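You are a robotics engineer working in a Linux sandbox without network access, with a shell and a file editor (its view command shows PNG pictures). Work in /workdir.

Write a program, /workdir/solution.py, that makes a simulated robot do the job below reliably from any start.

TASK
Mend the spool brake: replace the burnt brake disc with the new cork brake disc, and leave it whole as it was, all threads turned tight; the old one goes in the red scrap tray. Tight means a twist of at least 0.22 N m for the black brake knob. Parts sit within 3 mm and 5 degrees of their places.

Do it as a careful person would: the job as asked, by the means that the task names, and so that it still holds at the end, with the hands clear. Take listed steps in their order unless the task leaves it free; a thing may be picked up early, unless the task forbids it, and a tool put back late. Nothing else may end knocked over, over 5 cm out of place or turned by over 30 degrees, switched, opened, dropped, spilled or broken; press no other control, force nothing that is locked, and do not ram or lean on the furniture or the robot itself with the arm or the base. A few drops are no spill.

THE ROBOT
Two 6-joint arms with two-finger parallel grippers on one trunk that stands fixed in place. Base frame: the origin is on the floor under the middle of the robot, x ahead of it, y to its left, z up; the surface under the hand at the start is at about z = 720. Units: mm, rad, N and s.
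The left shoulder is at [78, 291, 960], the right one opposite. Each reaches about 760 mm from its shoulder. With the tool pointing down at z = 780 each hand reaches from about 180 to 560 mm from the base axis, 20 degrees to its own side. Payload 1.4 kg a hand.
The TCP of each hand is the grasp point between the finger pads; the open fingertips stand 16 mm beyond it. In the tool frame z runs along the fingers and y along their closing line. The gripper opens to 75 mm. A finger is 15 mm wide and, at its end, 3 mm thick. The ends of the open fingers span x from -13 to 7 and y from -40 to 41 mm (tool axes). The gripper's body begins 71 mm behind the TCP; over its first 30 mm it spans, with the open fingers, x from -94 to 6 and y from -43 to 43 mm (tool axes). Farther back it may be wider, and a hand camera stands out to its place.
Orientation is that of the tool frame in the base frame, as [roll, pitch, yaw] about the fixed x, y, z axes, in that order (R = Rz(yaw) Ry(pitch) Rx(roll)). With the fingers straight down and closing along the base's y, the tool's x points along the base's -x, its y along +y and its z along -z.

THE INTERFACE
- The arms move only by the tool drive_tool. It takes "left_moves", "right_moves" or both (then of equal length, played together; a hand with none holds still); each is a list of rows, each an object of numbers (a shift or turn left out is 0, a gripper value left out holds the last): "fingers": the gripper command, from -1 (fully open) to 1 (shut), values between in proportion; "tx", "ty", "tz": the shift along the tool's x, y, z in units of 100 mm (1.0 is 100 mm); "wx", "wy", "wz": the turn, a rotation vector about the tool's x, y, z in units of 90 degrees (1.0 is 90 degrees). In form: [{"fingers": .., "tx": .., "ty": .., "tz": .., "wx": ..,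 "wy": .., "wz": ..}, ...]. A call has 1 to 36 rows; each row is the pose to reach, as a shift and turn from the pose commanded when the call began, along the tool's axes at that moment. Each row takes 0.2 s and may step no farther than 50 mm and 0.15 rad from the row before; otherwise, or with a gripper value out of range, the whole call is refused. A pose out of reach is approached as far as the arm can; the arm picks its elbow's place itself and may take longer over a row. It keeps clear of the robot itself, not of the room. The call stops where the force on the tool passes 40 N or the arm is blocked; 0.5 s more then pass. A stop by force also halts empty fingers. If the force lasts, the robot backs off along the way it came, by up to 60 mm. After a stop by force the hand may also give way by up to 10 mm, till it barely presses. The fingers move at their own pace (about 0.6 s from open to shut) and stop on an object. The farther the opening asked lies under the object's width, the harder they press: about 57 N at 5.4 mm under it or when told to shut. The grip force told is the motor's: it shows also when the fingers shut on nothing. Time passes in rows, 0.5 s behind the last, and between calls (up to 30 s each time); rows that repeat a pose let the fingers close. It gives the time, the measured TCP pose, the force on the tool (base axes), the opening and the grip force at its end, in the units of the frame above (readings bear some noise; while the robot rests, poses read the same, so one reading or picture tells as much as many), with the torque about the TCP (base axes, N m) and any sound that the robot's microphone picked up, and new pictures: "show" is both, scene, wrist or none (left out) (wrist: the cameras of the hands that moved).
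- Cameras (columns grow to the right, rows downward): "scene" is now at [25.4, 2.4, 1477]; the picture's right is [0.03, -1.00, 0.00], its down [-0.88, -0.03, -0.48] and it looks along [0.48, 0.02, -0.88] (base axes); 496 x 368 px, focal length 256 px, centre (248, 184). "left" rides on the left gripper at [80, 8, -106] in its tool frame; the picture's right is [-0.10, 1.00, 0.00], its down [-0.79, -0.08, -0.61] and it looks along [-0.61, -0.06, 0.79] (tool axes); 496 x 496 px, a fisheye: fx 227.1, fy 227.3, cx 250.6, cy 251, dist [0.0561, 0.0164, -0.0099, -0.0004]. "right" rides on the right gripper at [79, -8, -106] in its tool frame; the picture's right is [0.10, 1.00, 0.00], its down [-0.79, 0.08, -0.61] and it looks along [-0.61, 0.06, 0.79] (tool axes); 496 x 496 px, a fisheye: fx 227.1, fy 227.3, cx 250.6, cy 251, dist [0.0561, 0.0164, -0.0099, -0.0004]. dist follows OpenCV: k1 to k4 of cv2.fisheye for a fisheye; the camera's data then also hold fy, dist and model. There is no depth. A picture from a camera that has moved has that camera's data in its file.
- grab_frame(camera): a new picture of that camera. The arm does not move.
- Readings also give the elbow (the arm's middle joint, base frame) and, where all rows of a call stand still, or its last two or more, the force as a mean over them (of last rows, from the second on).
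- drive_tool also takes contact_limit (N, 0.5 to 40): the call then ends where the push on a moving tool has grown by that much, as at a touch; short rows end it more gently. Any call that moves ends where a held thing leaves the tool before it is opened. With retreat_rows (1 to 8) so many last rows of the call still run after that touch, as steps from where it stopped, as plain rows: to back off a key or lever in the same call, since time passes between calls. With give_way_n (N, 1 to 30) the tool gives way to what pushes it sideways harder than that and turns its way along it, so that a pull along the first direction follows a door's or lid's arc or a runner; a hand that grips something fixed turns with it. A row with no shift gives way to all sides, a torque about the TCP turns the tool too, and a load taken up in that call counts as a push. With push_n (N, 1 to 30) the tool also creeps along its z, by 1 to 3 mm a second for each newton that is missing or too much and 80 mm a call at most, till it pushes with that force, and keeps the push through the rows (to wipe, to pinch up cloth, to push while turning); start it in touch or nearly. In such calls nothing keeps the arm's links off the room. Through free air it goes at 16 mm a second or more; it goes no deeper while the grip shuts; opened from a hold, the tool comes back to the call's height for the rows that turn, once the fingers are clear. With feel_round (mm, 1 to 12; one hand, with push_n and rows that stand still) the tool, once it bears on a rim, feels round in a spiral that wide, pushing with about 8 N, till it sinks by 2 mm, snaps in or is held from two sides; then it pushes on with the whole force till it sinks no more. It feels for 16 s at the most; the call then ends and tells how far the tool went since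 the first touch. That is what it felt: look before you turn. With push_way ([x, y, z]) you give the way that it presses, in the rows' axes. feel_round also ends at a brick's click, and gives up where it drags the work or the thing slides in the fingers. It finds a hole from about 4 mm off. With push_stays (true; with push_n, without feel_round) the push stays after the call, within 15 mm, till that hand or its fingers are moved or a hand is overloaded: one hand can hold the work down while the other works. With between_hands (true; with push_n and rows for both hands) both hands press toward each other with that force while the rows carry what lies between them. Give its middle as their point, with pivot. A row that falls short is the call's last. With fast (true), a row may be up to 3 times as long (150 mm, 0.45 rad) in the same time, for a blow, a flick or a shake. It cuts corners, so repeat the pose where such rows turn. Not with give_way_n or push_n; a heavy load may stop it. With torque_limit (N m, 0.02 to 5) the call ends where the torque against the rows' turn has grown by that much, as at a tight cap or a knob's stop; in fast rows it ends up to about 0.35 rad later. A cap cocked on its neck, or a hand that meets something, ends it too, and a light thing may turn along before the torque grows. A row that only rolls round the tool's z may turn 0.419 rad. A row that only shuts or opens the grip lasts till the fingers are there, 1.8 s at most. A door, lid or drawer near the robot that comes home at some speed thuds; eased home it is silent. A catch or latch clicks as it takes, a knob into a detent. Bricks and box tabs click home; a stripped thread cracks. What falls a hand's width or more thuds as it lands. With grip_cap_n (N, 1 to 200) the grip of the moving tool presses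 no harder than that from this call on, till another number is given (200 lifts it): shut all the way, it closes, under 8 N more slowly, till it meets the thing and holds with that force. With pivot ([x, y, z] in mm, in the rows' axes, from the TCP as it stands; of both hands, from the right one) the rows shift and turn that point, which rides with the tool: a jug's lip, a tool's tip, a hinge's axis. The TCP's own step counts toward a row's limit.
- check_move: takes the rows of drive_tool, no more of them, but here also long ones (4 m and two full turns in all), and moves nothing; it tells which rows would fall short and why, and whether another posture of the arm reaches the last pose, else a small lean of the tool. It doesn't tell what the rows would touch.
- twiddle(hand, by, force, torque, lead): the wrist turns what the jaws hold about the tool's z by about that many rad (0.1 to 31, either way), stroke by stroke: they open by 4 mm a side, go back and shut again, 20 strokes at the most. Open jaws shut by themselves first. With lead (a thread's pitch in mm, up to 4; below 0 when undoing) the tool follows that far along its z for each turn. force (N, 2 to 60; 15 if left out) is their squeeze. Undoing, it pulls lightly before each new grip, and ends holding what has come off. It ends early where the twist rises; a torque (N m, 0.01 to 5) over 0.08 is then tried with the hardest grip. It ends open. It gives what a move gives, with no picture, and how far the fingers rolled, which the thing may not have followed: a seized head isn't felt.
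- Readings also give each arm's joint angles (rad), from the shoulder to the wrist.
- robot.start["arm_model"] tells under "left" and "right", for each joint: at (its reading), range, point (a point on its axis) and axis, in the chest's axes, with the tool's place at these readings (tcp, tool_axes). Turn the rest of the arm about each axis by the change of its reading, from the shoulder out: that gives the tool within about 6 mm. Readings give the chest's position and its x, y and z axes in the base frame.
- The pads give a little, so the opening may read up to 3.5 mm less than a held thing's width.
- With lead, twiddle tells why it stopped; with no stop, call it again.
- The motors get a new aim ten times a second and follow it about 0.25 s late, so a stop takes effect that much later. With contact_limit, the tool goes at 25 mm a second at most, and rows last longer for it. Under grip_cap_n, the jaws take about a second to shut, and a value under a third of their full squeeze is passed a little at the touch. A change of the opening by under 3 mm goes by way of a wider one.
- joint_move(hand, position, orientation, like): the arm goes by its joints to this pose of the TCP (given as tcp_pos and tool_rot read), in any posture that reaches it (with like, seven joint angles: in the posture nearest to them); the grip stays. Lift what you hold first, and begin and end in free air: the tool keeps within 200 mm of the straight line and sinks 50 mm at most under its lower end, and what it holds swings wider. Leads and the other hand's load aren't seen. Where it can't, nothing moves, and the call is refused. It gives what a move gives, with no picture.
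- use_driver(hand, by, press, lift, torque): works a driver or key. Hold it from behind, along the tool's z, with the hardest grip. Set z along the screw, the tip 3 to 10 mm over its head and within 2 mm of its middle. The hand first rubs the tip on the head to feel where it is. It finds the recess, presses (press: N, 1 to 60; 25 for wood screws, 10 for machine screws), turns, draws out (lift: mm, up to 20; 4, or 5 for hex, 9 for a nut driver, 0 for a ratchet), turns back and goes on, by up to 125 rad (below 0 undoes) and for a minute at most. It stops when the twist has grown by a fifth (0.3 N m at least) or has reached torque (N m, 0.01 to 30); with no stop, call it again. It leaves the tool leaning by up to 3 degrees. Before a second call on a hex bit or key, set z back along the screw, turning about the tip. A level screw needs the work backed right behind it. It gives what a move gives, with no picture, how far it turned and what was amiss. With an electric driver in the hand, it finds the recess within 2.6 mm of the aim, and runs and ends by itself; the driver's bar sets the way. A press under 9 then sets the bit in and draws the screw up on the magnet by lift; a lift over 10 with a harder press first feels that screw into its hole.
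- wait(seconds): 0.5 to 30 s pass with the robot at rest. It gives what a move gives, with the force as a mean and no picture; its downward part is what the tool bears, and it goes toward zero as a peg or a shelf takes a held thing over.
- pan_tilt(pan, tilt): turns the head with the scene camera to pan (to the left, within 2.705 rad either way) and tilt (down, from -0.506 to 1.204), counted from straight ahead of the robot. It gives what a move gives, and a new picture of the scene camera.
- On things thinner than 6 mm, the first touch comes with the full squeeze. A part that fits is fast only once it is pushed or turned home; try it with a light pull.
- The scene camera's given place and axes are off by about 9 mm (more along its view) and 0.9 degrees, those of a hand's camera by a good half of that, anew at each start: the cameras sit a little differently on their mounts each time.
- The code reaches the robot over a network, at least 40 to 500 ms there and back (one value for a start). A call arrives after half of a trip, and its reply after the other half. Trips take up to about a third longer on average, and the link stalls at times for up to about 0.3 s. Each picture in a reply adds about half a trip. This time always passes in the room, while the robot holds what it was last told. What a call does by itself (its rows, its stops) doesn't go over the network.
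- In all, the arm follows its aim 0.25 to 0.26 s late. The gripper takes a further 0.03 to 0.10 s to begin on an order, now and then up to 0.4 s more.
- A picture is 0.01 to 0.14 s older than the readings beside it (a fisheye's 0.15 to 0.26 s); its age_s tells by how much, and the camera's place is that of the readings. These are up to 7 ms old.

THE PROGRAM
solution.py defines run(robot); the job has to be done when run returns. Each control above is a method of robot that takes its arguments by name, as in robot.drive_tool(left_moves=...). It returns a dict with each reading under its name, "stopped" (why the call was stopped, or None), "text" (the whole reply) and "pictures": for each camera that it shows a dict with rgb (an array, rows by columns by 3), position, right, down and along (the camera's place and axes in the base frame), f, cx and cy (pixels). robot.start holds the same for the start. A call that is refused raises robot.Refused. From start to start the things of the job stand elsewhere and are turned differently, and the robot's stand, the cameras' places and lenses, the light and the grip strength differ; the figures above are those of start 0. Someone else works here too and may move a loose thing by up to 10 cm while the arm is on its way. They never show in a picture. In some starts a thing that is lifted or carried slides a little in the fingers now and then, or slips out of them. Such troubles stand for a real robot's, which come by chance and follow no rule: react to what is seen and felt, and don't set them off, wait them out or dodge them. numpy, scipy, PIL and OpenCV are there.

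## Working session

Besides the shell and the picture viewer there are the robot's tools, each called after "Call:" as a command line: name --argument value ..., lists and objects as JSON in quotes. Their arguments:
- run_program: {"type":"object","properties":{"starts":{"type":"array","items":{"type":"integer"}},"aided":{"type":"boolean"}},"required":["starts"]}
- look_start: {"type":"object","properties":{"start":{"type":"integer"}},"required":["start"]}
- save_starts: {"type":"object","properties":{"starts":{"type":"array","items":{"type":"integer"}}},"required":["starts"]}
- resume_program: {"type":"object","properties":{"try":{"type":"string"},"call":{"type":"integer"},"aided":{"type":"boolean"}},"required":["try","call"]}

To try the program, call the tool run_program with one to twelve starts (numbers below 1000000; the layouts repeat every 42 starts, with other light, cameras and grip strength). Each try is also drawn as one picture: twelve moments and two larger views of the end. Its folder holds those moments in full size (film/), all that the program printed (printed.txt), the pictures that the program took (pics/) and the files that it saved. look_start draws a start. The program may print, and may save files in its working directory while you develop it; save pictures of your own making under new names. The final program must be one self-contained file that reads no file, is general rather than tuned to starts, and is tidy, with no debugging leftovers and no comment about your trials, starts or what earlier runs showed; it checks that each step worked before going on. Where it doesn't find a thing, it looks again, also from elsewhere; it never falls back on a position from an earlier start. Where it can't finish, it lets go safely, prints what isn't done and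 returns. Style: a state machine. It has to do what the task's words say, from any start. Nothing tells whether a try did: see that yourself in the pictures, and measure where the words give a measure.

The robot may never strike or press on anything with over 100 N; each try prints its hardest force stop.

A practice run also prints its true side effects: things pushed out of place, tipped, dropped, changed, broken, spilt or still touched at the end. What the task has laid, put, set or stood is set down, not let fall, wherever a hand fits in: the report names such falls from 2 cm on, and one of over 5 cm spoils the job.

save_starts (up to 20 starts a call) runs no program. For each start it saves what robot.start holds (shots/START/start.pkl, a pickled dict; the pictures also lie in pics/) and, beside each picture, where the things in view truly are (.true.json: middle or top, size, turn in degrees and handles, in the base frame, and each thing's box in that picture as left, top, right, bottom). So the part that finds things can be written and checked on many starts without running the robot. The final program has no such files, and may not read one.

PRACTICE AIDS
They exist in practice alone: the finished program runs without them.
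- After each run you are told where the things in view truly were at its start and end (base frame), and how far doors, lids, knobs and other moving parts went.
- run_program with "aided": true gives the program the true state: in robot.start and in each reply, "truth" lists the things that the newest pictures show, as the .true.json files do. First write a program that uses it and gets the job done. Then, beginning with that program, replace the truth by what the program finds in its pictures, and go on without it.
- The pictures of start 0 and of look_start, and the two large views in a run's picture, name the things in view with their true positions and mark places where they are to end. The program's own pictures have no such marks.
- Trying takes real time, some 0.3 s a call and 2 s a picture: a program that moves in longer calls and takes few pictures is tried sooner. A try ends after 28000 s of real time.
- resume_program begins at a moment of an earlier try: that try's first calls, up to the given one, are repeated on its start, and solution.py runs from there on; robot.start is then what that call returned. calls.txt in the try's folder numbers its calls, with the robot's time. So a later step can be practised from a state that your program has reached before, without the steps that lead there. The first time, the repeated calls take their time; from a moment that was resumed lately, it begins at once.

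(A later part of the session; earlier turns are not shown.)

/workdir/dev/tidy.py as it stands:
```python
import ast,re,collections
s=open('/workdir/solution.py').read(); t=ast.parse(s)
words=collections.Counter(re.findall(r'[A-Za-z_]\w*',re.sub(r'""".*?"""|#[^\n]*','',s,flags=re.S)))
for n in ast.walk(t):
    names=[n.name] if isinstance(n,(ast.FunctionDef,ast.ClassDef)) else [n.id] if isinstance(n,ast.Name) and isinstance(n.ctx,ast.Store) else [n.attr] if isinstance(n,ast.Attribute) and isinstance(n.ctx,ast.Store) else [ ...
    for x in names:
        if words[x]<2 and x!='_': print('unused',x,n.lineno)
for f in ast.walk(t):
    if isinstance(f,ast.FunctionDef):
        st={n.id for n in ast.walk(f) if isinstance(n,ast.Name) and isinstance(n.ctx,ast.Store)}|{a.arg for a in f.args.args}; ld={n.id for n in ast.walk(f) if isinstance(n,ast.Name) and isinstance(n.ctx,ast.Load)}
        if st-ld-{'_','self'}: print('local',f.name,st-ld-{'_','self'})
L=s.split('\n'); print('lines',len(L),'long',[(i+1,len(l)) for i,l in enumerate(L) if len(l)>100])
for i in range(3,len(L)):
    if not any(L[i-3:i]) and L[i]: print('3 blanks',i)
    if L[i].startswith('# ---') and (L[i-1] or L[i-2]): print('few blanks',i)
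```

View /workdir/dev/m.png

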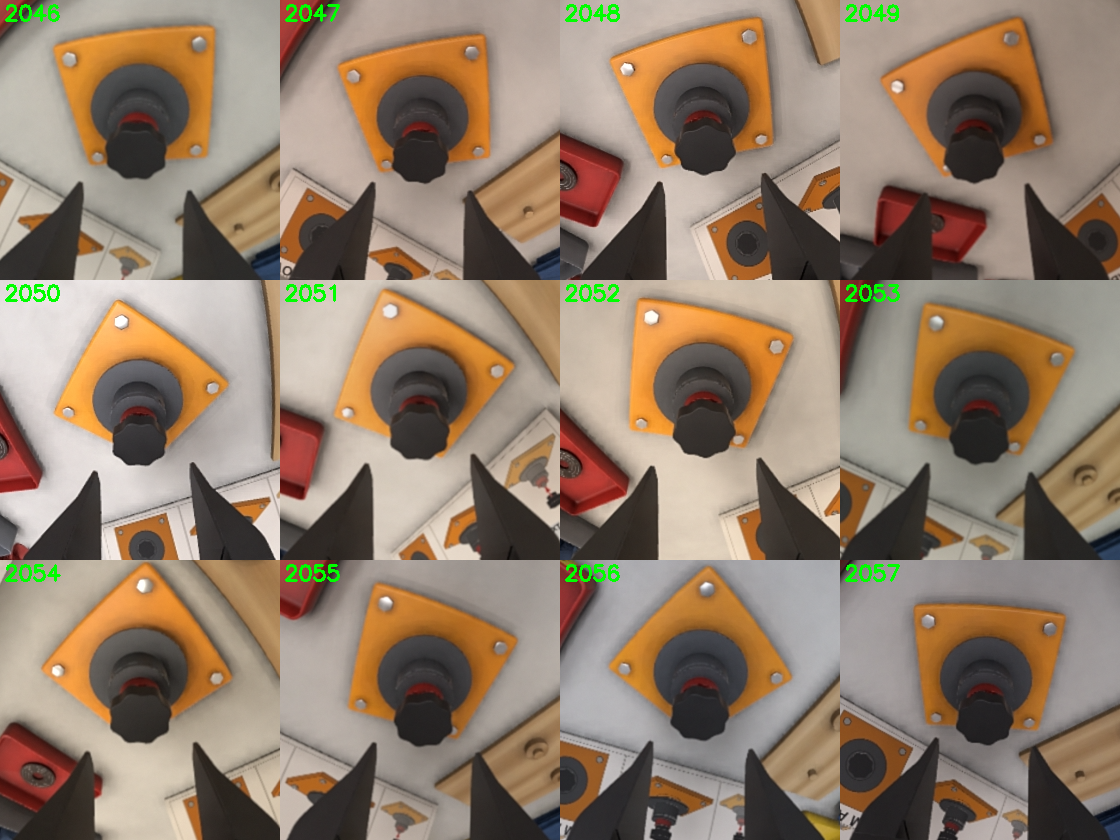

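```bash
cd /workdir && cmp solution.py dev/solution_030.py && echo same && wc -l solution.py && python3 dev/tidy.py; grep -n -i -E "truth|open\(|\.save|imwrite|pickle|start [0-9]|run [0-9]|trial|debug" solution.py | head -20; ls; ls runs 2>/dev/null | tail -5
```

```text
same
1802 solution.py
lines 1803 long []
dev
pics
runs
shots
solution.py
src
start0
030_start2053
030_start2054
030_start2055
030_start2056
030_start2057
```

```bash
cd /workdir && sed -n 1,140p solution.py
```

```text
"""Mends the spool brake: the burnt disc goes to the scrap tray, the cork disc onto the spindle.

The head's camera charts the table once. From then on a hand steers by its own camera: the
stand's plate tells where the hand truly is, and each part is found by fitting its outline.
The job is a state machine (class Job) that picks the next state from what is known of the
parts, so that a part that slips or is moved is looked for and fetched again.

Lengths are in mm, angles in rad; a pose is a 4 x 4 matrix in the base frame.
"""

from collections import Counter, namedtuple

import cv2
import numpy as np
from scipy import ndimage
from scipy.optimize import least_squares
from scipy.spatial.transform import Rotation

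UP = np.array([0.0, 0.0, 1.0])
DEG = np.pi / 180


class Trouble(Exception):
    """A step did not work."""


# ---------------------------------------------------------------- geometry

def turn(vector):
    return cv2.Rodrigues(np.asarray(vector, float))[0]


def turn_vector(matrix):
    return Rotation.from_matrix(matrix).as_rotvec()


def pose(position=(0, 0, 0), axes=None):
    frame = np.eye(4)
    frame[:3, 3] = position
    if axes is not None:
        frame[:3, :3] = axes
    return frame


def inverse(frame):
    return pose(-frame[:3, :3].T @ frame[:3, 3], frame[:3, :3].T)


def carry(frame, points):
    """Points given in a frame, expressed in that frame's parent."""
    return np.asarray(points, float) @ frame[:3, :3].T + frame[:3, 3]


def shifted(frame, shift):
    return pose(frame[:3, 3] + shift, frame[:3, :3])


def raised(frame, height):
    return shifted(frame, height * UP)


def swung(frame, point, vector):
    """The frame turned by a rotation vector about a point."""
    axes = turn(vector)
    return pose(point + axes @ (frame[:3, 3] - point), axes @ frame[:3, :3])


def gap(a, b):
    """Distance and angle between two poses."""
    return (np.linalg.norm(a[:3, 3] - b[:3, 3]),
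            np.linalg.norm(turn_vector(a[:3, :3].T @ b[:3, :3])))


def line(a, b, step=35.0, angle=0.11):
    """Evenly spaced poses from a (left out) to b."""
    distance, twist = gap(a, b)
    count = int(max(distance / step, twist / angle)) + 1
    vector = turn_vector(b[:3, :3] @ a[:3, :3].T)
    return [pose(a[:3, 3] + (b[:3, 3] - a[:3, 3]) * share, turn(vector * share) @ a[:3, :3])
            for share in np.arange(1, count + 1) / count]


def unit(vectors):
    return vectors / (np.linalg.norm(vectors, axis=-1, keepdims=True) + 1e-12)


def heading(angle):
    return np.array([np.cos(angle), np.sin(angle), 0.0])


def tool_axes(yaw, lean):
    """Fingers down and leaning forward along the heading, their closing line level."""
    return turn([0, 0, yaw]) @ turn([0, -lean, 0]) @ np.diag([-1.0, 1.0, -1.0])


def angle_about(axis, a, b):
    """The turn about an axis that takes one direction toward another."""
    return np.arctan2(axis @ np.cross(a, b), a @ b - (a @ axis) * (b @ axis))


def levelled(frame, height):
    """The frame stood upright at a height."""
    return pose(np.r_[frame[:2, 3], height], turn(np.arctan2(frame[1, 0], frame[0, 0]) * UP))


def slant(frame):
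    return np.arccos(min(frame[2, 2], 1.0))


class Kinematics:
    """An arm of a swivel, three parallel hinges and two wrist joints whose axes meet."""

    JOINTS = [0, 1, 3, 4, 5, 6]
    LEAST_ELBOW = 0.45

    def __init__(self, model, chest):
        self.home = np.array(model["at"])[self.JOINTS]
        self.limits = np.array(model["range"])[self.JOINTS] + [0.06, -0.06]
        self.limits[2, 0] = self.LEAST_ELBOW
        self.points = carry(chest, model["point"])[self.JOINTS]
        self.axes = unit(np.array(model["axis"])[self.JOINTS] @ chest[:3, :3].T)
        axes = Rotation.from_matrix(np.array(model["tool_axes"]).T).as_matrix()
        self.tool = chest @ pose(model["tcp"], axes)
        roll = self.axes[5]
        self.wrist = self.points[5] + roll * (roll @ (self.points[4] - self.points[5]))

    def reaches(self, target):
        """Whether all joints stay well within their ranges at this pose."""
        swivel, hinge, _, _, sway, roll = self.axes
        base, shoulder, elbow, knuckle = self.points[:4]
        motion = target @ inverse(self.tool)
        around = angle_about(swivel, self.wrist - base, carry(motion, self.wrist) - base)
        motion = swung(motion, base, -around * swivel)
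        pitch = angle_about(hinge, roll, motion[:3, :3] @ roll)
        span = carry(motion, self.wrist) - turn(pitch * hinge) @ (self.wrist - knuckle) - shoulder
        upper, lower = elbow - shoulder, knuckle - elbow
        cosine = ((span @ span - upper @ upper - lower @ lower)
                  / (2 * np.linalg.norm(upper) * np.linalg.norm(lower)))
        if abs(cosine) >= 1:
            return False
```

Call:
run_program --starts '[2016,2017,2018,2019,2020,2021,2022,2023,2024,2025,2026,2027]' --aided false

```text
start 2016: the program ran to its end; ended at 700 s after 231 calls; force stops 0; side effects: none; picture: runs/031_start2016/film.png
truly, at the start (base frame, mm): orange spindle stand middle [416.0, -6.0, 761.0], turned -130.0 degrees; new cork brake disc middle [339.0, 273.0, 745.0], turned -89.0 degrees; grey spool hub middle [416.0, -6.0, 762.0], turned -130.0 degrees; red spring bush middle [416.0, -6.0, 786.0], turned -130.0 degrees; black brake knob middle [416.0, -6.0, 804.0], turned -130.0 degrees; brake scrap top [429.0, -202.0, 724.0], turned -93.0 degrees; red scrap tray middle [429.0, -202.0, 735.0], turned -93.0 degrees; peg board middle [365.0, 231.0, 735.0], turned -89.0 degrees; blue work t-shirt middle [382.0, -442.0, 768.0]; spool brake leaflet middle [680.0, -71.0, 853.0], turned -100.0 degrees; grey laundry tray middle [360.0, -450.0, 750.0], turned 180.0 degrees; folded blue t-shirt middle [377.0, 518.0, 749.0], turned -89.0 degrees
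truly, at the end (base frame, mm): orange spindle stand middle [416.0, -6.0, 761.0], turned -131.0 degrees; grey spool hub middle [415.0, -5.0, 762.0], turned -133.0 degrees; red spring bush middle [415.0, -5.0, 786.0], turned -131.0 degrees; black brake knob middle [416.0, -6.0, 804.0], turned -82.0 degrees; burnt brake disc middle [428.0, -196.0, 727.0], turned -154.0 degrees; brake scrap top [427.0, -193.0, 724.0], turned -93.0 degrees; blue work t-shirt middle [382.0, -442.0, 768.0]; folded blue t-shirt middle [377.0, 518.0, 749.0], turned -89.0 degrees; folded blue t-shirt middle [382.0, 522.0, 729.0], turned -91.0 degrees; grey laundry tray middle [360.0, -450.0, 750.0], turned 180.0 degrees; peg board middle [365.0, 231.0, 735.0], turned -89.0 degrees; red scrap tray middle [427.0, -193.0, 735.0], turned -93.0 degrees

start 2017: the program ran to its end; ended at 924 s after 254 calls; force stops 1, the hardest at 40 N; side effects: none; picture: runs/031_start2017/film.png
truly, at the start (base frame, mm): orange spindle stand middle [416.0, -15.0, 761.0], turned -98.0 degrees; new cork brake disc middle [432.0, 216.0, 745.0], turned -91.0 degrees; grey spool hub middle [416.0, -15.0, 762.0], turned -98.0 degrees; red spring bush middle [416.0, -15.0, 786.0], turned -98.0 degrees; black brake knob middle [416.0, -15.0, 804.0], turned -98.0 degrees; brake scrap top [421.0, -221.0, 724.0], turned -97.0 degrees; red scrap tray middle [421.0, -221.0, 735.0], turned -97.0 degrees; peg board middle [456.0, 172.0, 735.0], turned -91.0 degrees; blue work t-shirt middle [482.0, -442.0, 768.0]; grey laundry tray middle [460.0, -450.0, 750.0], turned 180.0 degrees
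truly, at the end (base frame, mm): orange spindle stand middle [416.0, -15.0, 761.0], turned -98.0 degrees; grey spool hub middle [417.0, -15.0, 762.0], turned -97.0 degrees; red spring bush middle [416.0, -15.0, 786.0], turned -97.0 degrees; black brake knob middle [416.0, -15.0, 804.0], turned -61.0 degrees; burnt brake disc middle [423.0, -217.0, 727.0], turned -125.0 degrees; brake scrap top [422.0, -212.0, 724.0], turned -98.0 degrees; blue work t-shirt middle [482.0, -442.0, 768.0]; folded blue t-shirt middle [477.0, 518.0, 749.0], turned -89.0 degrees; grey laundry tray middle [460.0, -450.0, 750.0], turned 180.0 degrees; folded blue t-shirt middle [482.0, 522.0, 729.0], turned -91.0 degrees; red scrap tray middle [422.0, -212.0, 735.0], turned -98.0 degrees

start 2018: the program ran to its end; ended at 825 s after 235 calls; force stops 0; side effects: none; picture: runs/031_start2018/film.png
truly, at the start (base frame, mm): orange spindle stand middle [418.0, -90.0, 761.0], turned -85.0 degrees; new cork brake disc middle [434.0, 151.0, 745.0], turned -91.0 degrees; grey spool hub middle [418.0, -90.0, 762.0], turned -85.0 degrees; red spring bush middle [418.0, -90.0, 786.0], turned -85.0 degrees; black brake knob middle [418.0, -90.0, 804.0], turned -85.0 degrees; brake scrap top [473.0, -280.0, 724.0], turned -58.0 degrees; peg board middle [458.0, 107.0, 735.0], turned -91.0 degrees; red scrap tray middle [473.0, -280.0, 735.0], turned -58.0 degrees
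truly, at the end (base frame, mm): orange spindle stand middle [410.0, -97.0, 761.0], turned -81.0 degrees; new cork brake disc middle [410.0, -97.0, 741.0], turned -116.0 degrees; grey spool hub middle [410.0, -97.0, 762.0], turned -81.0 degrees; red spring bush middle [410.0, -97.0, 786.0], turned -74.0 degrees; black brake knob middle [410.0, -97.0, 804.0], turned -12.0 degrees; burnt brake disc middle [473.0, -275.0, 727.0], turned -109.0 degrees; brake scrap top [473.0, -278.0, 724.0], turned -58.0 degrees; blue work t-shirt middle [482.0, -542.0, 768.0]; grey laundry tray middle [460.0, -550.0, 750.0], turned 180.0 degrees; folded blue t-shirt middle [477.0, 418.0, 749.0], turned -89.0 degrees; folded blue t-shirt middle [482.0, 422.0, 729.0], turned -91.0 degrees; red scrap tray middle [473.0, -278.0, 735.0], turned -58.0 degrees

start 2019: the program ran to its end; ended at 787 s after 251 calls; force stops 0; side effects: none; picture: runs/031_start2019/film.png
truly, at the start (base frame, mm): orange spindle stand middle [480.0, -98.0, 761.0], turned -52.0 degrees; new cork brake disc middle [452.0, 181.0, 745.0], turned -93.0 degrees; grey spool hub middle [480.0, -98.0, 762.0], turned -52.0 degrees; black brake knob middle [480.0, -98.0, 804.0], turned -52.0 degrees; brake scrap top [467.0, -321.0, 724.0], turned -79.0 degrees; red scrap tray middle [467.0, -321.0, 735.0], turned -79.0 degrees; peg board middle [475.0, 137.0, 735.0], turned -93.0 degrees
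truly, at the end (base frame, mm): orange spindle stand middle [480.0, -99.0, 761.0], turned -52.0 degrees; new cork brake disc middle [480.0, -99.0, 741.0], turned -175.0 degrees; grey spool hub middle [480.0, -98.0, 762.0], turned -48.0 degrees; red spring bush middle [480.0, -99.0, 786.0], turned -48.0 degrees; black brake knob middle [480.0, -99.0, 804.0], turned 6.0 degrees; burnt brake disc middle [465.0, -324.0, 727.0], turned -79.0 degrees; brake scrap top [467.0, -324.0, 724.0], turned -79.0 degrees; blue work t-shirt middle [532.0, -542.0, 768.0]; grey laundry tray middle [510.0, -550.0, 750.0], turned 180.0 degrees; red scrap tray middle [467.0, -324.0, 735.0], turned -79.0 degrees; folded blue t-shirt middle [527.0, 417.0, 749.0], turned -89.0 degrees; folded blue t-shirt middle [532.0, 422.0, 729.0], turned -91.0 degrees

start 2020: the program ran to its end; ended at 826 s after 241 calls; force stops 0; side effects: none; picture: runs/031_start2020/film.png
truly, at the start (base frame, mm): orange spindle stand middle [467.0, -103.0, 761.0], turned -91.0 degrees; new cork brake disc middle [371.0, 197.0, 745.0], turned -95.0 degrees; grey spool hub middle [467.0, -103.0, 762.0], turned -91.0 degrees; red spring bush middle [467.0, -103.0, 786.0], turned -91.0 degrees; black brake knob middle [467.0, -103.0, 804.0], turned -91.0 degrees; brake scrap top [418.0, -285.0, 724.0], turned -82.0 degrees; peg board middle [393.0, 152.0, 735.0], turned -95.0 degrees; red scrap tray middle [418.0, -285.0, 735.0], turned -82.0 degrees; blue work t-shirt middle [382.0, -492.0, 768.0]; spool brake leaflet middle [683.0, 41.0, 853.0], turned -82.0 degrees; grey laundry tray middle [360.0, -500.0, 750.0], turned 180.0 degrees; folded blue t-shirt middle [377.0,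 468.0, 749.0], turned -89.0 degrees; folded blue t-shirt middle [382.0, 472.0, 729.0], turned -91.0 degrees
truly, at the end (base frame, mm): orange spindle stand middle [467.0, -103.0, 761.0], turned -91.0 degrees; new cork brake disc middle [467.0, -103.0, 741.0], turned -124.0 degrees; grey spool hub middle [466.0, -103.0, 762.0], turned -91.0 degrees; red spring bush middle [466.0, -103.0, 786.0], turned -91.0 degrees; black brake knob middle [467.0, -103.0, 804.0], turned -43.0 degrees; burnt brake disc middle [421.0, -292.0, 727.0], turned -115.0 degrees; brake scrap top [419.0, -293.0, 724.0], turned -82.0 degrees; blue work t-shirt middle [382.0, -492.0, 768.0]; folded blue t-shirt middle [377.0, 468.0, 749.0], turned -89.0 degrees; grey laundry tray middle [360.0, -500.0, 750.0], turned 180.0 degrees; folded blue t-shirt middle [382.0, 472.0, 729.0], turned -91.0 degrees; red scrap tray middle [419.0, -293.0, 735.0], turned -82.0 degrees; peg board middle [393.0, 152.0, 735.0], turned -95.0 degrees

start 2021: the program ran to its end; ended at 735 s after 237 calls; force stops 0; side effects: none; picture: runs/031_start2021/film.png
truly, at the start (base frame, mm): orange spindle stand middle [402.0, -81.0, 761.0], turned -52.0 degrees; new cork brake disc middle [355.0, 175.0, 745.0], turned -91.0 degrees; grey spool hub middle [402.0, -81.0, 762.0], turned -52.0 degrees; red spring bush middle [402.0, -81.0, 786.0], turned -52.0 degrees; black brake knob middle [402.0, -81.0, 804.0], turned -52.0 degrees; brake scrap top [520.0, -312.0, 724.0], turned -74.0 degrees; peg board middle [379.0, 131.0, 735.0], turned -91.0 degrees; red scrap tray middle [520.0, -312.0, 735.0], turned -74.0 degrees; blue work t-shirt middle [432.0, -542.0, 768.0]; grey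 laundry tray middle [410.0, -550.0, 750.0], turned 180.0 degrees; spool brake leaflet middle [752.0, -97.0, 853.0], turned -84.0 degrees
truly, at the end (base frame, mm): orange spindle stand middle [398.0, -81.0, 761.0], turned -50.0 degrees; new cork brake disc middle [398.0, -81.0, 741.0], turned -116.0 degrees; grey spool hub middle [398.0, -81.0, 762.0], turned -49.0 degrees; red spring bush middle [398.0, -82.0, 786.0], turned -49.0 degrees; black brake knob middle [398.0, -81.0, 804.0], turned -2.0 degrees; burnt brake disc middle [521.0, -314.0, 727.0], turned -91.0 degrees; brake scrap top [520.0, -312.0, 724.0], turned -74.0 degrees; blue work t-shirt middle [432.0, -542.0, 768.0]; grey laundry tray middle [410.0, -550.0, 750.0], turned 180.0 degrees; folded blue t-shirt middle [427.0, 418.0, 749.0], turned -89.0 degrees; folded blue t-shirt middle [432.0, 422.0, 729.0], turned -91.0 degrees; red scrap tray middle [520.0, -312.0, 735.0], turned -74.0 degrees

start 2022: the program ran to its end; ended at 846 s after 246 calls; force stops 0; side effects: none; picture: runs/031_start2022/film.png
truly, at the start (base frame, mm): orange spindle stand middle [455.0, -86.0, 761.0], turned -109.0 degrees; new cork brake disc middle [409.0, 225.0, 745.0], turned -86.0 degrees; grey spool hub middle [455.0, -86.0, 762.0], turned -109.0 degrees; red spring bush middle [455.0, -86.0, 786.0], turned -109.0 degrees; black brake knob middle [455.0, -86.0, 804.0], turned -109.0 degrees; brake scrap top [464.0, -272.0, 724.0], turned -91.0 degrees; red scrap tray middle [464.0, -272.0, 735.0], turned -91.0 degrees; peg board middle [437.0, 183.0, 735.0], turned -86.0 degrees; blue work t-shirt middle [432.0, -492.0, 768.0]; grey laundry tray middle [410.0, -500.0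, 750.0], turned 180.0 degrees
truly, at the end (base frame, mm): orange spindle stand middle [455.0, -86.0, 761.0], turned -109.0 degrees; new cork brake disc middle [455.0, -86.0, 741.0], turned -120.0 degrees; grey spool hub middle [454.0, -86.0, 762.0], turned -108.0 degrees; black brake knob middle [455.0, -86.0, 804.0], turned -55.0 degrees; burnt brake disc middle [464.0, -283.0, 727.0], turned -131.0 degrees; brake scrap top [464.0, -282.0, 724.0], turned -91.0 degrees; blue work t-shirt middle [432.0, -492.0, 768.0]; folded blue t-shirt middle [427.0, 468.0, 749.0], turned -89.0 degrees; grey laundry tray middle [410.0, -500.0, 750.0], turned 180.0 degrees; folded blue t-shirt middle [432.0, 472.0, 729.0], turned -91.0 degrees; red scrap tray middle [464.0, -282.0, 735.0], turned -91.0 degrees; peg board middle [437.0, 183.0, 735.0], turned -86.0 degrees

start 2023: the program ran to its end; ended at 699 s after 226 calls; force stops 0; side effects: none; picture: runs/031_start2023/film.png
truly, at the start (base frame, mm): orange spindle stand middle [349.0, -138.0, 761.0], turned -49.0 degrees; new cork brake disc middle [300.0, 122.0, 745.0], turned -88.0 degrees; grey spool hub middle [349.0, -138.0, 762.0], turned -49.0 degrees; red spring bush middle [349.0, -138.0, 786.0], turned -49.0 degrees; black brake knob middle [349.0, -138.0, 804.0], turned -49.0 degrees; brake scrap top [291.0, -396.0, 724.0], turned -92.0 degrees; red scrap tray middle [291.0, -396.0, 735.0], turned -92.0 degrees; peg board middle [326.0, 80.0, 735.0], turned -88.0 degrees; blue work t-shirt middle [332.0, -592.0, 768.0]; grey laundry tray middle [310.0, -600.0, 750.0], turned 180.0 degrees; spool brake leaflet middle [615.0, -123.0, 853.0], turned -82.0 degrees; red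 towel middle [598.0, -632.0, 735.0]; folded blue t-shirt middle [327.0, 368.0, 749.0], turned -89.0 degrees; folded blue t-shirt middle [332.0, 372.0, 729.0], turned -91.0 degrees
truly, at the end (base frame, mm): orange spindle stand middle [349.0, -139.0, 761.0], turned -49.0 degrees; new cork brake disc middle [349.0, -138.0, 741.0], turned -118.0 degrees; grey spool hub middle [348.0, -138.0, 762.0], turned -48.0 degrees; black brake knob middle [349.0, -139.0, 804.0], turned 9.0 degrees; burnt brake disc middle [289.0, -392.0, 727.0], turned -101.0 degrees; brake scrap top [290.0, -397.0, 724.0], turned -92.0 degrees; blue work t-shirt middle [332.0, -592.0, 768.0]; grey laundry tray middle [310.0, -600.0, 750.0], turned 180.0 degrees; folded blue t-shirt middle [327.0, 368.0, 749.0], turned -89.0 degrees; red scrap tray middle [290.0, -397.0, 735.0], turned -92.0 degrees; folded blue t-shirt middle [332.0, 372.0, 729.0], turned -91.0 degrees; red towel middle [598.0, -632.0, 735.0]

start 2024: the program ran to its end; ended at 779 s after 247 calls; force stops 0; side effects: none; picture: runs/031_start2024/film.png
truly, at the start (base frame, mm): orange spindle stand middle [522.0, 24.0, 761.0], turned -73.0 degrees; new cork brake disc middle [400.0, 268.0, 745.0], turned -92.0 degrees; grey spool hub middle [522.0, 24.0, 762.0], turned -73.0 degrees; black brake knob middle [522.0, 24.0, 804.0], turned -73.0 degrees; brake scrap top [398.0, -220.0, 724.0], turned -108.0 degrees; red scrap tray middle [398.0, -220.0, 735.0], turned -108.0 degrees; peg board middle [424.0, 224.0, 735.0], turned -92.0 degrees; blue work t-shirt middle [482.0, -442.0, 768.0]; grey laundry tray middle [460.0, -450.0, 750.0], turned 180.0 degrees
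truly, at the end (base frame, mm): orange spindle stand middle [523.0, 23.0, 761.0], turned -73.0 degrees; grey spool hub middle [523.0, 23.0, 762.0], turned -73.0 degrees; red spring bush middle [523.0, 23.0, 786.0], turned -71.0 degrees; black brake knob middle [523.0, 23.0, 804.0], turned -79.0 degrees; burnt brake disc middle [405.0, -227.0, 727.0], turned -70.0 degrees; brake scrap top [407.0, -227.0, 724.0], turned -108.0 degrees; blue work t-shirt middle [482.0, -442.0, 768.0]; grey laundry tray middle [460.0, -450.0, 750.0], turned 180.0 degrees; folded blue t-shirt middle [477.0, 518.0, 749.0], turned -89.0 degrees; folded blue t-shirt middle [482.0, 522.0, 729.0], turned -91.0 degrees; red scrap tray middle [407.0, -227.0, 735.0], turned -108.0 degrees; peg board middle [424.0, 224.0, 735.0], turned -92.0 degrees

start 2025: the program ran to its end; ended at 828 s after 251 calls; force stops 0; side effects: none; picture: runs/031_start2025/film.png
truly, at the start (base frame, mm): orange spindle stand middle [246.0, -76.0, 761.0], turned -65.0 degrees; new cork brake disc middle [272.0, 203.0, 745.0], turned -101.0 degrees; grey spool hub middle [246.0, -76.0, 762.0], turned -65.0 degrees; red spring bush middle [246.0, -76.0, 786.0], turned -65.0 degrees; black brake knob middle [246.0, -76.0, 804.0], turned -65.0 degrees; brake scrap top [248.0, -291.0, 724.0], turned -87.0 degrees; peg board middle [288.0, 156.0, 735.0], turned -101.0 degrees; red scrap tray middle [248.0, -291.0, 735.0], turned -87.0 degrees; blue work t-shirt middle [332.0, -492.0, 768.0]; grey laundry tray middle [310.0, -500.0, 750.0], turned 180.0 degrees; spool brake leaflet middle [641.0, -12.0, 853.0], turned -92.0 degrees
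truly, at the end (base frame, mm): orange spindle stand middle [245.0, -77.0, 761.0], turned -65.0 degrees; grey spool hub middle [244.0, -78.0, 762.0], turned -120.0 degrees; red spring bush middle [244.0, -78.0, 786.0], turned -66.0 degrees; black brake knob middle [245.0, -77.0, 804.0], turned -10.0 degrees; burnt brake disc middle [253.0, -300.0, 727.0], turned -94.0 degrees; brake scrap top [250.0, -300.0, 724.0], turned -87.0 degrees; blue work t-shirt middle [332.0, -492.0, 768.0]; folded blue t-shirt middle [327.0, 468.0, 749.0], turned -89.0 degrees; grey laundry tray middle [310.0, -500.0, 750.0], turned 180.0 degrees; folded blue t-shirt middle [332.0, 472.0, 729.0], turned -91.0 degrees; red scrap tray middle [250.0, -300.0, 735.0], turned -87.0 degrees; peg board middle [288.0, 156.0, 735.0], turned -101.0 degrees; red towel middle [599.0, -532.0, 735.0]

start 2026: the program ran to its end; ended at 736 s after 237 calls; force stops 0; side effects: none; picture: runs/031_start2026/film.png
truly, at the start (base frame, mm): orange spindle stand middle [363.0, -107.0, 761.0], turned -97.0 degrees; new cork brake disc middle [305.0, 149.0, 745.0], turned -84.0 degrees; grey spool hub middle [363.0, -107.0, 762.0], turned -97.0 degrees; red spring bush middle [363.0, -107.0, 786.0], turned -97.0 degrees; black brake knob middle [363.0, -107.0, 804.0], turned -97.0 degrees; brake scrap top [255.0, -296.0, 724.0], turned -94.0 degrees; peg board middle [334.0, 109.0, 735.0], turned -84.0 degrees; red scrap tray middle [255.0, -296.0, 735.0], turned -94.0 degrees; blue work t-shirt middle [332.0, -542.0, 768.0]; grey laundry tray middle [310.0, -550.0, 750.0], turned 180.0 degrees; folded blue t-shirt middle [327.0, 418.0, 749.0], turned -89.0 degrees;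 spool brake leaflet middle [651.0, -49.0, 853.0], turned -89.0 degrees; folded blue t-shirt middle [332.0, 422.0, 729.0], turned -91.0 degrees
truly, at the end (base frame, mm): orange spindle stand middle [363.0, -107.0, 761.0], turned -97.0 degrees; new cork brake disc middle [362.0, -107.0, 741.0], turned -108.0 degrees; grey spool hub middle [362.0, -107.0, 762.0], turned -97.0 degrees; red spring bush middle [362.0, -107.0, 786.0], turned -97.0 degrees; black brake knob middle [363.0, -107.0, 804.0], turned -51.0 degrees; burnt brake disc middle [277.0, -305.0, 727.0], turned -130.0 degrees; brake scrap top [254.0, -303.0, 724.0], turned -95.0 degrees; blue work t-shirt middle [332.0, -542.0, 768.0]; folded blue t-shirt middle [327.0, 418.0, 749.0], turned -89.0 degrees; grey laundry tray middle [310.0, -550.0, 750.0], turned 180.0 degrees; folded blue t-shirt middle [332.0, 422.0, 729.0], turned -91.0 degrees; red scrap tray middle [254.0, -303.0, 735.0], turned -95.0 degrees; red towel middle [598.0, -582.0, 735.0]

start 2027: the program ran to its end; ended at 841 s after 248 calls; force stops 0; side effects: none; picture: runs/031_start2027/film.png
truly, at the start (base frame, mm): orange spindle stand middle [470.0, -10.0, 761.0], turned -113.0 degrees; new cork brake disc middle [380.0, 283.0, 745.0], turned -88.0 degrees; grey spool hub middle [470.0, -10.0, 762.0], turned -113.0 degrees; red spring bush middle [470.0, -10.0, 786.0], turned -113.0 degrees; black brake knob middle [470.0, -10.0, 804.0], turned -113.0 degrees; brake scrap top [440.0, -204.0, 724.0], turned -89.0 degrees; peg board middle [406.0, 240.0, 735.0], turned -88.0 degrees; red scrap tray middle [440.0, -204.0, 735.0], turned -89.0 degrees; blue work t-shirt middle [432.0,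 -442.0, 768.0]; grey laundry tray middle [410.0, -450.0, 750.0], turned 180.0 degrees; spool brake leaflet middle [719.0, -15.0, 853.0], turned -93.0 degrees
truly, at the end (base frame, mm): orange spindle stand middle [469.0, -9.0, 761.0], turned -112.0 degrees; grey spool hub middle [469.0, -9.0, 762.0], turned -111.0 degrees; red spring bush middle [469.0, -9.0, 786.0], turned -112.0 degrees; black brake knob middle [469.0, -9.0, 804.0], turned -28.0 degrees; burnt brake disc middle [439.0, -204.0, 727.0], turned -134.0 degrees; brake scrap top [440.0, -204.0, 724.0], turned -89.0 degrees; blue work t-shirt middle [432.0, -442.0, 768.0]; folded blue t-shirt middle [427.0, 518.0, 749.0], turned -89.0 degrees; grey laundry tray middle [410.0, -450.0, 750.0], turned 180.0 degrees; folded blue t-shirt middle [432.0, 522.0, 729.0], turned -91.0 degrees; peg board middle [406.0, 240.0, 735.0], turned -88.0 degrees; red scrap tray middle [440.0, -204.0, 735.0], turned -89.0 degrees
```

```bash
cd /workdir && for s in 2016 2017 2018 2019 2020 2021 2022 2023 2024 2025 2026 2027; do echo "== $s printed: $(wc -c < runs/031_start$s/printed.txt)"; done; ls runs/031_start2024; echo; tail -45 runs/031_start2024/calls.txt | cut -c1-260
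```

```text
== 2016 printed: 0
== 2017 printed: 0
== 2018 printed: 0
== 2019 printed: 0
== 2020 printed: 0
== 2021 printed: 0
== 2022 printed: 0
== 2023 printed: 0
== 2024 printed: 0
== 2025 printed: 0
== 2026 printed: 0
== 2027 printed: 0
calls.txt
film
film.png
pics
printed.txt
solution.py

203 633.3 s drive_tool
204 637.8 s drive_tool
205 640.8 s drive_tool
206 645.5 s drive_tool
207 648.5 s drive_tool
208 653.1 s drive_tool
209 656.1 s drive_tool
210 660.7 s drive_tool
211 663.8 s drive_tool
212 668.3 s drive_tool
213 671.3 s drive_tool
214 675.9 s drive_tool
215 678.9 s drive_tool
216 683.4 s drive_tool
217 686.4 s drive_tool
218 691.0 s drive_tool
219 694.0 s drive_tool
220 698.6 s drive_tool
221 701.6 s drive_tool
222 706.2 s drive_tool
223 709.2 s drive_tool
224 713.7 s drive_tool
225 716.7 s drive_tool
226 721.3 s drive_tool
227 724.3 s drive_tool
228 729.0 s drive_tool
229 732.2 s drive_tool
230 736.8 s drive_tool
231 739.8 s drive_tool
232 744.6 s drive_tool
233 747.7 s drive_tool
234 752.2 s drive_tool
235 755.2 s drive_tool
236 759.7 s drive_tool
237 761.5 s drive_tool
238 762.8 s drive_tool
239 764.0 s drive_tool
240 765.2 s drive_tool
241 766.4 s drive_tool
242 767.6 s drive_tool
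243 768.9 s drive_tool
244 770.1 s drive_tool
245 771.1 s drive_tool
246 773.0 s drive_tool
247 779.2 s drive_tool
```

```bash
cd /workdir && cut -c1-200 runs/031_start2017/calls.txt | grep -n -i -E "stop|force" | head -20; echo; cut -c1-160 runs/031_start2017/calls.txt | head -12
```

```text
1 3.4 s drive_tool
2 6.6 s drive_tool
3 8.1 s pan_tilt
4 17.5 s drive_tool
5 20.6 s drive_tool
6 33.4 s drive_tool
7 39.1 s drive_tool
8 46.5 s drive_tool
9 49.2 s drive_tool
10 51.7 s drive_tool
11 54.5 s drive_tool
12 57.3 s drive_tool
```

View /workdir/runs/031_start2017/film.png

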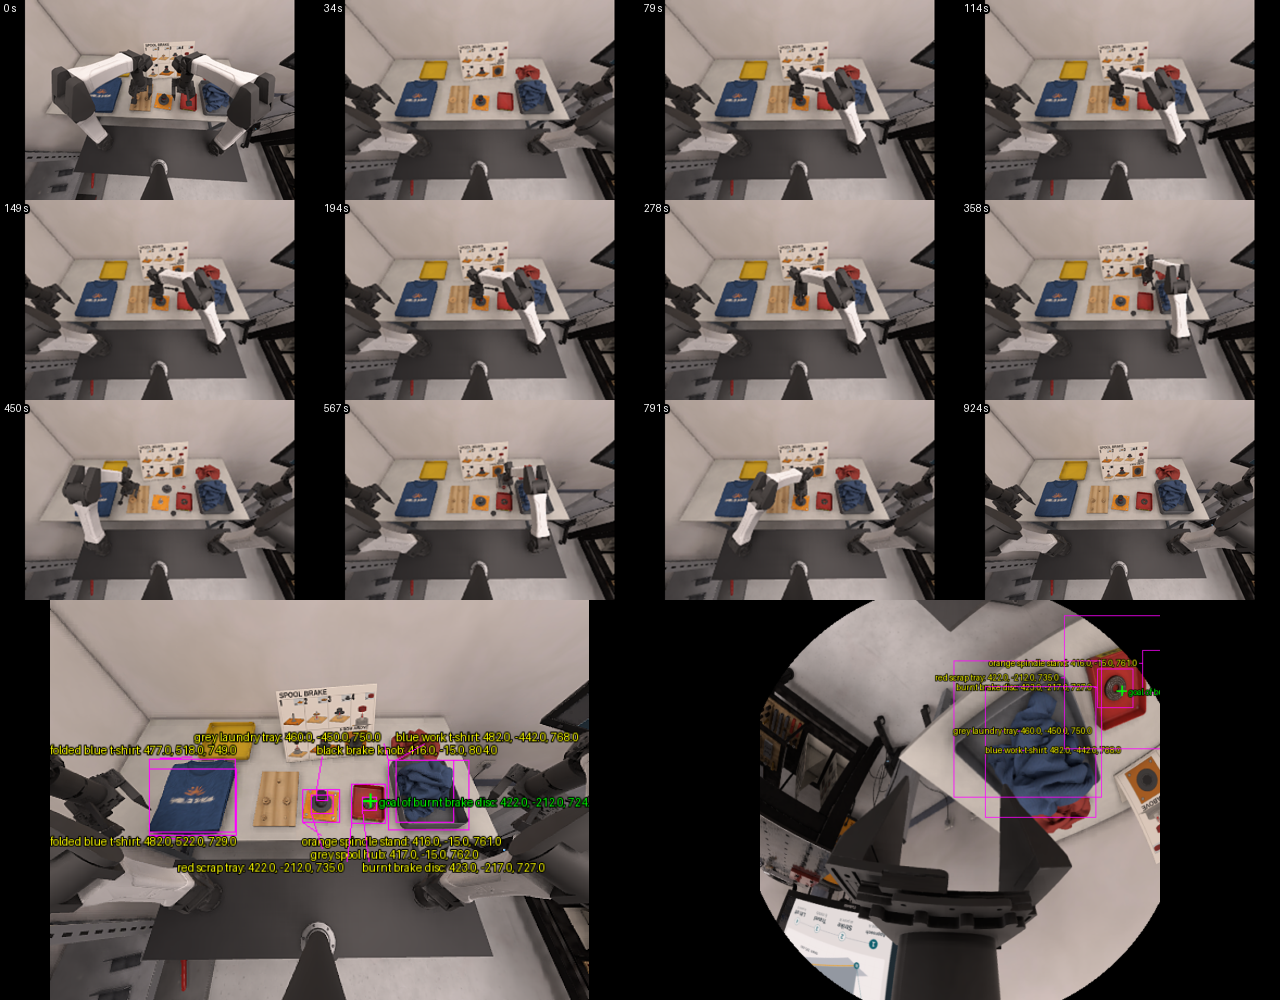

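View /workdir/runs/031_start2024/film.png

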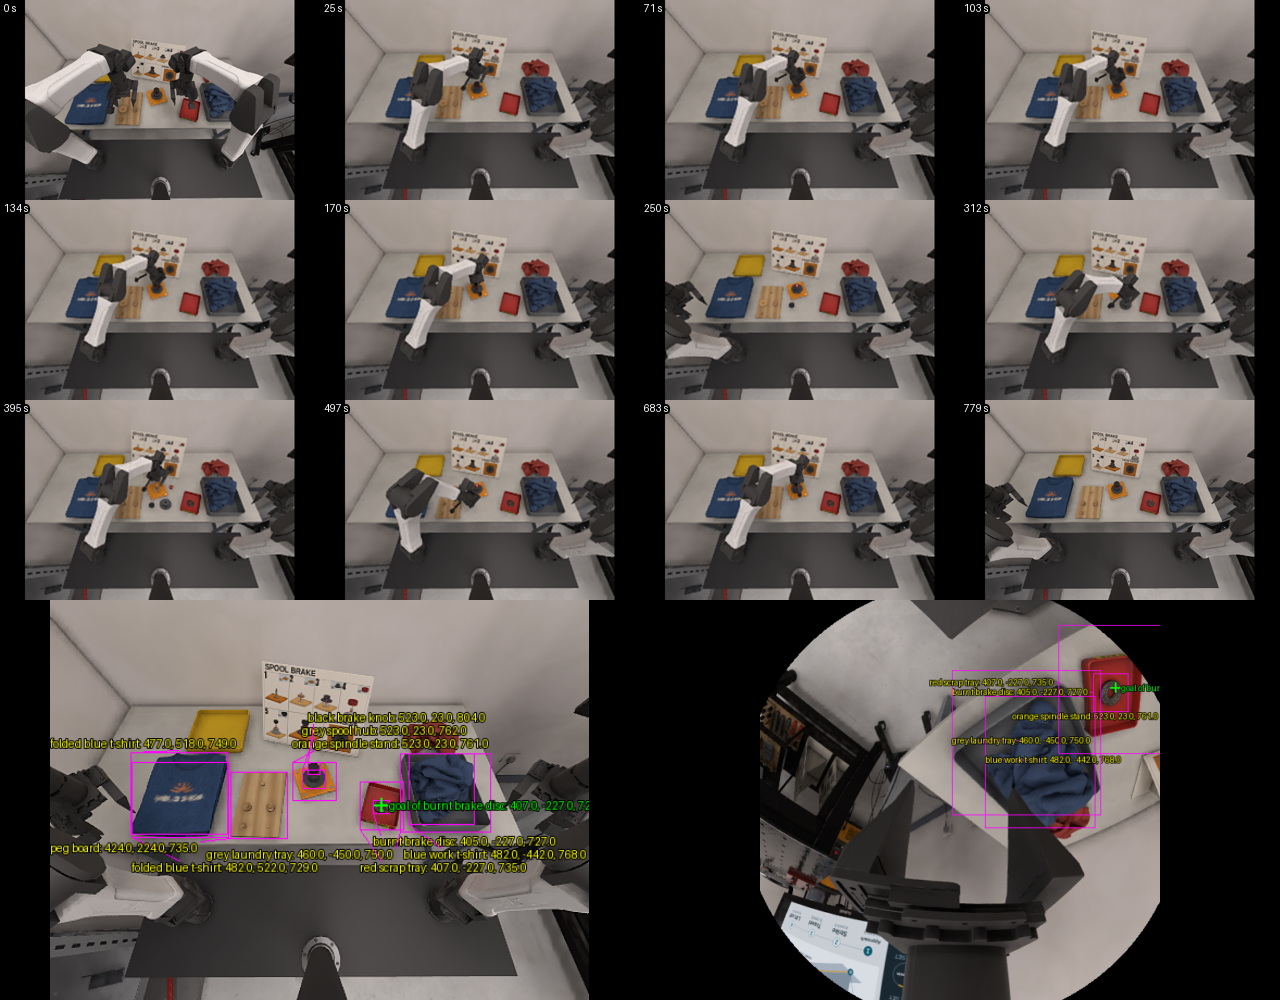

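```bash
cd /workdir && grep -n -E "^class |    def |^def " solution.py | sed -n 1,200p; cat dev/build.sh; ls dev src
```

```text
23:class Trouble(Exception):
29:def turn(vector):
33:def turn_vector(matrix):
37:def pose(position=(0, 0, 0), axes=None):
45:def inverse(frame):
49:def carry(frame, points):
54:def shifted(frame, shift):
58:def raised(frame, height):
62:def swung(frame, point, vector):
68:def gap(a, b):
74:def line(a, b, step=35.0, angle=0.11):
83:def unit(vectors):
87:def heading(angle):
91:def tool_axes(yaw, lean):
96:def angle_about(axis, a, b):
101:def levelled(frame, height):
106:def slant(frame):
110:class Kinematics:
116:    def __init__(self, model, chest):
127:    def reaches(self, target):
149:    def bearing(self, point):
155:class View:
158:    def __init__(self, picture, frame=None):
175:    def _spread(self, angle):
178:    def project(self, points):
187:    def pixels(self, points):
191:    def sample(self, image, pixels, order=1, outside=0.0):
195:    def shows(self, pixels):
198:    def hide(self, pixels):
204:    def colours(self, pixels):
208:    def redless(self):
212:    def edges(self, image, pixels, normals, reach, floor):
232:    def normals(self, points, along, outward):
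240:class Plan:
243:    def __init__(self, view, middle, half, height, cell):
252:    def mask(self, colour):
256:def shares(rgb):
262:def is_orange(rgb):
267:def is_red(rgb):
272:def is_wood(rgb):
277:def is_cork(rgb):
282:def is_pale(rgb):
286:def is_dark(rgb):
291:def nudge(change):
295:def robust_fit(misfit, start, spread, tolerance):
319:def finger_corners(corners, width, side):
323:def finger_outline(width):
335:def fit_mount(views, mount, width):
350:        def misfit(values):
360:def hide_fingers(view, mount, width):
375:def hand_points(opening):
392:def slab_outline(eye, half, height, bevel, count=15):
407:def find_bolt(view, point):
427:def fit_slab(view, frame, shape, image, floor, reaches=(24, 12, 6, 3, 3), bolts=()):
444:        def misfit(values):
456:def fit_stand(view, frame, reaches=(24, 12, 6, 3, 3)):
471:class Part:
474:    def __init__(self, name, cylinders, colour, seat, width, low, crease=None, wave=0.0):
487:    def frame(self):
491:    def put(self, base, frame):
496:    def lose(self):
502:    def squeeze(self):
506:    def hold(self, lean):
512:    def is_well_held(self):
517:    def wall(self, cylinder, points):
522:    def covers(self, eye, points):
531:    def rims(self):
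538:    def face(self):
542:    def outline(self, eye):
556:    def contrast(self, view):
560:    def shows(self, view, pixels):
564:    def hide(self, view):
570:class CorkDisc(Part):
573:    def outline(self, eye):
579:    def contrast(self, view):
583:    def shows(self, view, pixels):
589:def grasp(frame, yaw, hold):
595:def placed(frame, change):
600:def fit_outline(view, part, guess, spin, spread, reaches):
616:        def misfit(values):
625:def fit_part(view, part, frame, spread, reaches=(10, 6, 3, 3)):
640:def part_candidates(view, part, middle, half, count=4):
668:class Slab:
671:    def __init__(self, name, half, face, height, colour, hollow=0.0):
678:    def beyond(self, points, frame=None):
683:    def hide(self, view):
688:    def fills(self, view, frame):
694:    def find(self, view, middle, half, level=15.0):
717:def bare_table(plan, stand):
728:class Bench:
731:    def __init__(self):
744:    def slabs(self):
747:    def survey(self, view):
762:    def seat(self, part):
765:    def on_axis(self, frame):
768:    def is_parked(self, part):
771:    def apart(self, point):
775:    def others(self, part):
779:    def may_lie(self, part, point):
788:    def heights(self, part):
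801:    def depths(self, heights, points):
806:    def spots(self, part, kept=()):
827:    def is_free(self, view, point, part):
846:class Hand:
849:    def __init__(self, robot, side):
862:    def take(self, reply):
869:    def as_true(self, frame):
872:    def as_read(self, frame):
876:    def frame(self):
880:    def aim(self):
884:    def lag(self):
889:    def correct(self, camera):
896:    def bearing(self, frame):
899:    def platform_depth(self, frame):
905:    def is_blind(self, frame, point):
911:    def strain(self, frame):
921:    def distance(self, point):
924:    def high_pose(self, bearing, radius, height=990.0, lean=0.2):
929:    def porch(self, frame):
933:    def rest_pose(self):
936:    def lookout(self, point):
941:    def steer(self, target, lag=None):
946:    def run(self, steps, **options):
966:    def go(self, *stations, step=35.0, opening=None, **options):
976:    def view(self):
987:    def look(self, *stations, **options):
1004:def cheapest(options):
1009:class Planner:
1012:    def __init__(self, bench, part):
1017:    def intrusion(self, frame):
1023:    def posture(self, hand, hold, places):
1043:    def route(self, hands, source, places):
1058:    def relays(self, hands, places):
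1064:    def safe_level(self, hand, start, goal, hold):
1071:        def level(frame):
1088:def around(point):
1093:class Handler:
1096:    def __init__(self, robot):
1103:    def load(self):
1108:    def rest(self):
1118:    def employ(self, hand):
1125:    def travel(self, hand, goal, **options):
1138:    def home_in(self, target, observe, within, tries):
1154:    def finds_stand(self, view):
1176:    def sight_stand(self, view):
1180:    def finds_tray(self, view):
1194:    def sight_tray(self, view):
1203:    def spot_part(self, view, part, middle, half):
1211:    def sight_part(self, part, view):
1226:    def sight_load(self, view):
1243:    def sight_both(self, view):
1250:    def grips(self, part):
1253:    def check_grip(self, part):
1257:    def is_seated(self, part, view, slack=0.0):
1263:    def is_on_stand(self, part, view):
1266:    def check_on_top(self, part, view):
1275:    def places(self, part, base):
1294:    def plan(self, part, base, hands):
1302:    def hover(self, part, route):
1310:    def approach(self, part, base):
1330:    def straddle(self, part, route, rise=0.0):
1332:        def target(height):
1335:        def observe(view):
1344:    def fetch(self, part, base):
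1363:    def bring(self, part, base, fit=None):
1384:    def let_go(self, part, base, frame):
1394:    def carry_over(self, part, give):
1400:    def set_down(self, part, base, give):
1424:    def on_spindle(self, part, yaw, height):
1428:    def line_up(self, part, yaw, height, within):
1433:    def lower(self, part, yaw):
1464:    def slide_on(self, part, yaw):
1483:class Strokes:
1486:    def __init__(self, handler, yaw, hold, height, observe, way):
1500:    def angle(self):
1504:    def true(self, angle, height):
1507:    def command(self, angle, height):
1511:    def sweep(self, start, end, height, pace=0.135):
1515:    def stroke(self, height, pace=0.135):
1518:    def run(self, steps, **options):
1523:    def regrip(self, height):
1529:    def lifts(self, steps, height):
1539:class Threader(Handler):
1542:    def take_knob(self, base, way):
1549:    def unscrew(self):
1565:    def find_hole(self):
1570:    def start_thread(self, knob, yaw):
1596:    def wrenches(self):
1605:    def tighten(self):
1628:class Job(Threader):
1631:    def __init__(self, robot):
1637:    def next_state(self):
1667:    def work(self):
1682:    def survey(self):
1697:    def locate(self, part, view, middle):
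1714:    def search(self):
1726:    def unscrew_knob(self):
1729:    def park_knob(self):
1732:    def park_bush(self):
1735:    def park_hub(self):
#!/bin/bash
# build.sh -> dev/lib.py ; build.sh dev [extra.py] -> logged solution.py ; build.sh final
cd /workdir; cat src/*.py > dev/lib.py
if [ "$1" = final ]; then cat src/*.py > solution.py
elif [ "$1" = dev ]; then cat src/*.py ${2:+dev/$2} dev/rec.py > solution.py; fi
dev:
a1.py
a10.py
a11.py
a12.py
a13.py
a14.py
a15.py
a16.py
a17.py
a18.py
a19.py
a2.py
a20.py
a21.py
a22.py
a23.py
a24.py
a3.py
a4.py
a5.py
a6.py
a7.py
a8.py
a9.py
b1.py
b2.py
b3.py
b4.py
b5.py
b6.py
b7.py
b8.py
base.py
build.sh
c1.py
c2.py
c3.py
c4.py
c5.py
c6.py
cal0.pkl
d1.py
d10.py
d11.py
d12.py
d13.py
d14.py
d15.py
d16.py
d17.py
d18.py
d2.py
d3.py
d4.py
d5.py
d6.py
d7.py
d8.py
d9.py
e1.py
e2.py
e3.py
e4.py
e5.py
e6.py
f1.py
f2.py
f3.py
f4.py
f5.py
f6.py
g1.py
g2.py
g3.py
g4.py
g5.py
g6.py
g7.py
kin.py
lay.py
lib.py
m.png
m1.png
m2.png
mkresume.py
mont.py
oldlib.py
out.sh
ov.sh
parts.py
r0.py
rec.py
sh.py
solution_023.py
solution_030.py
src_014
src_023
src_030
tidy.py
vis.py
x_centre.py
x_reach.py
x_resume.py

src:
00_head.py
10_geometry.py
20_view.py
30_stand.py
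40_parts.py
45_table.py
50_hand.py
60_plan.py
70_handling.py
80_thread.py
90_job.py
```

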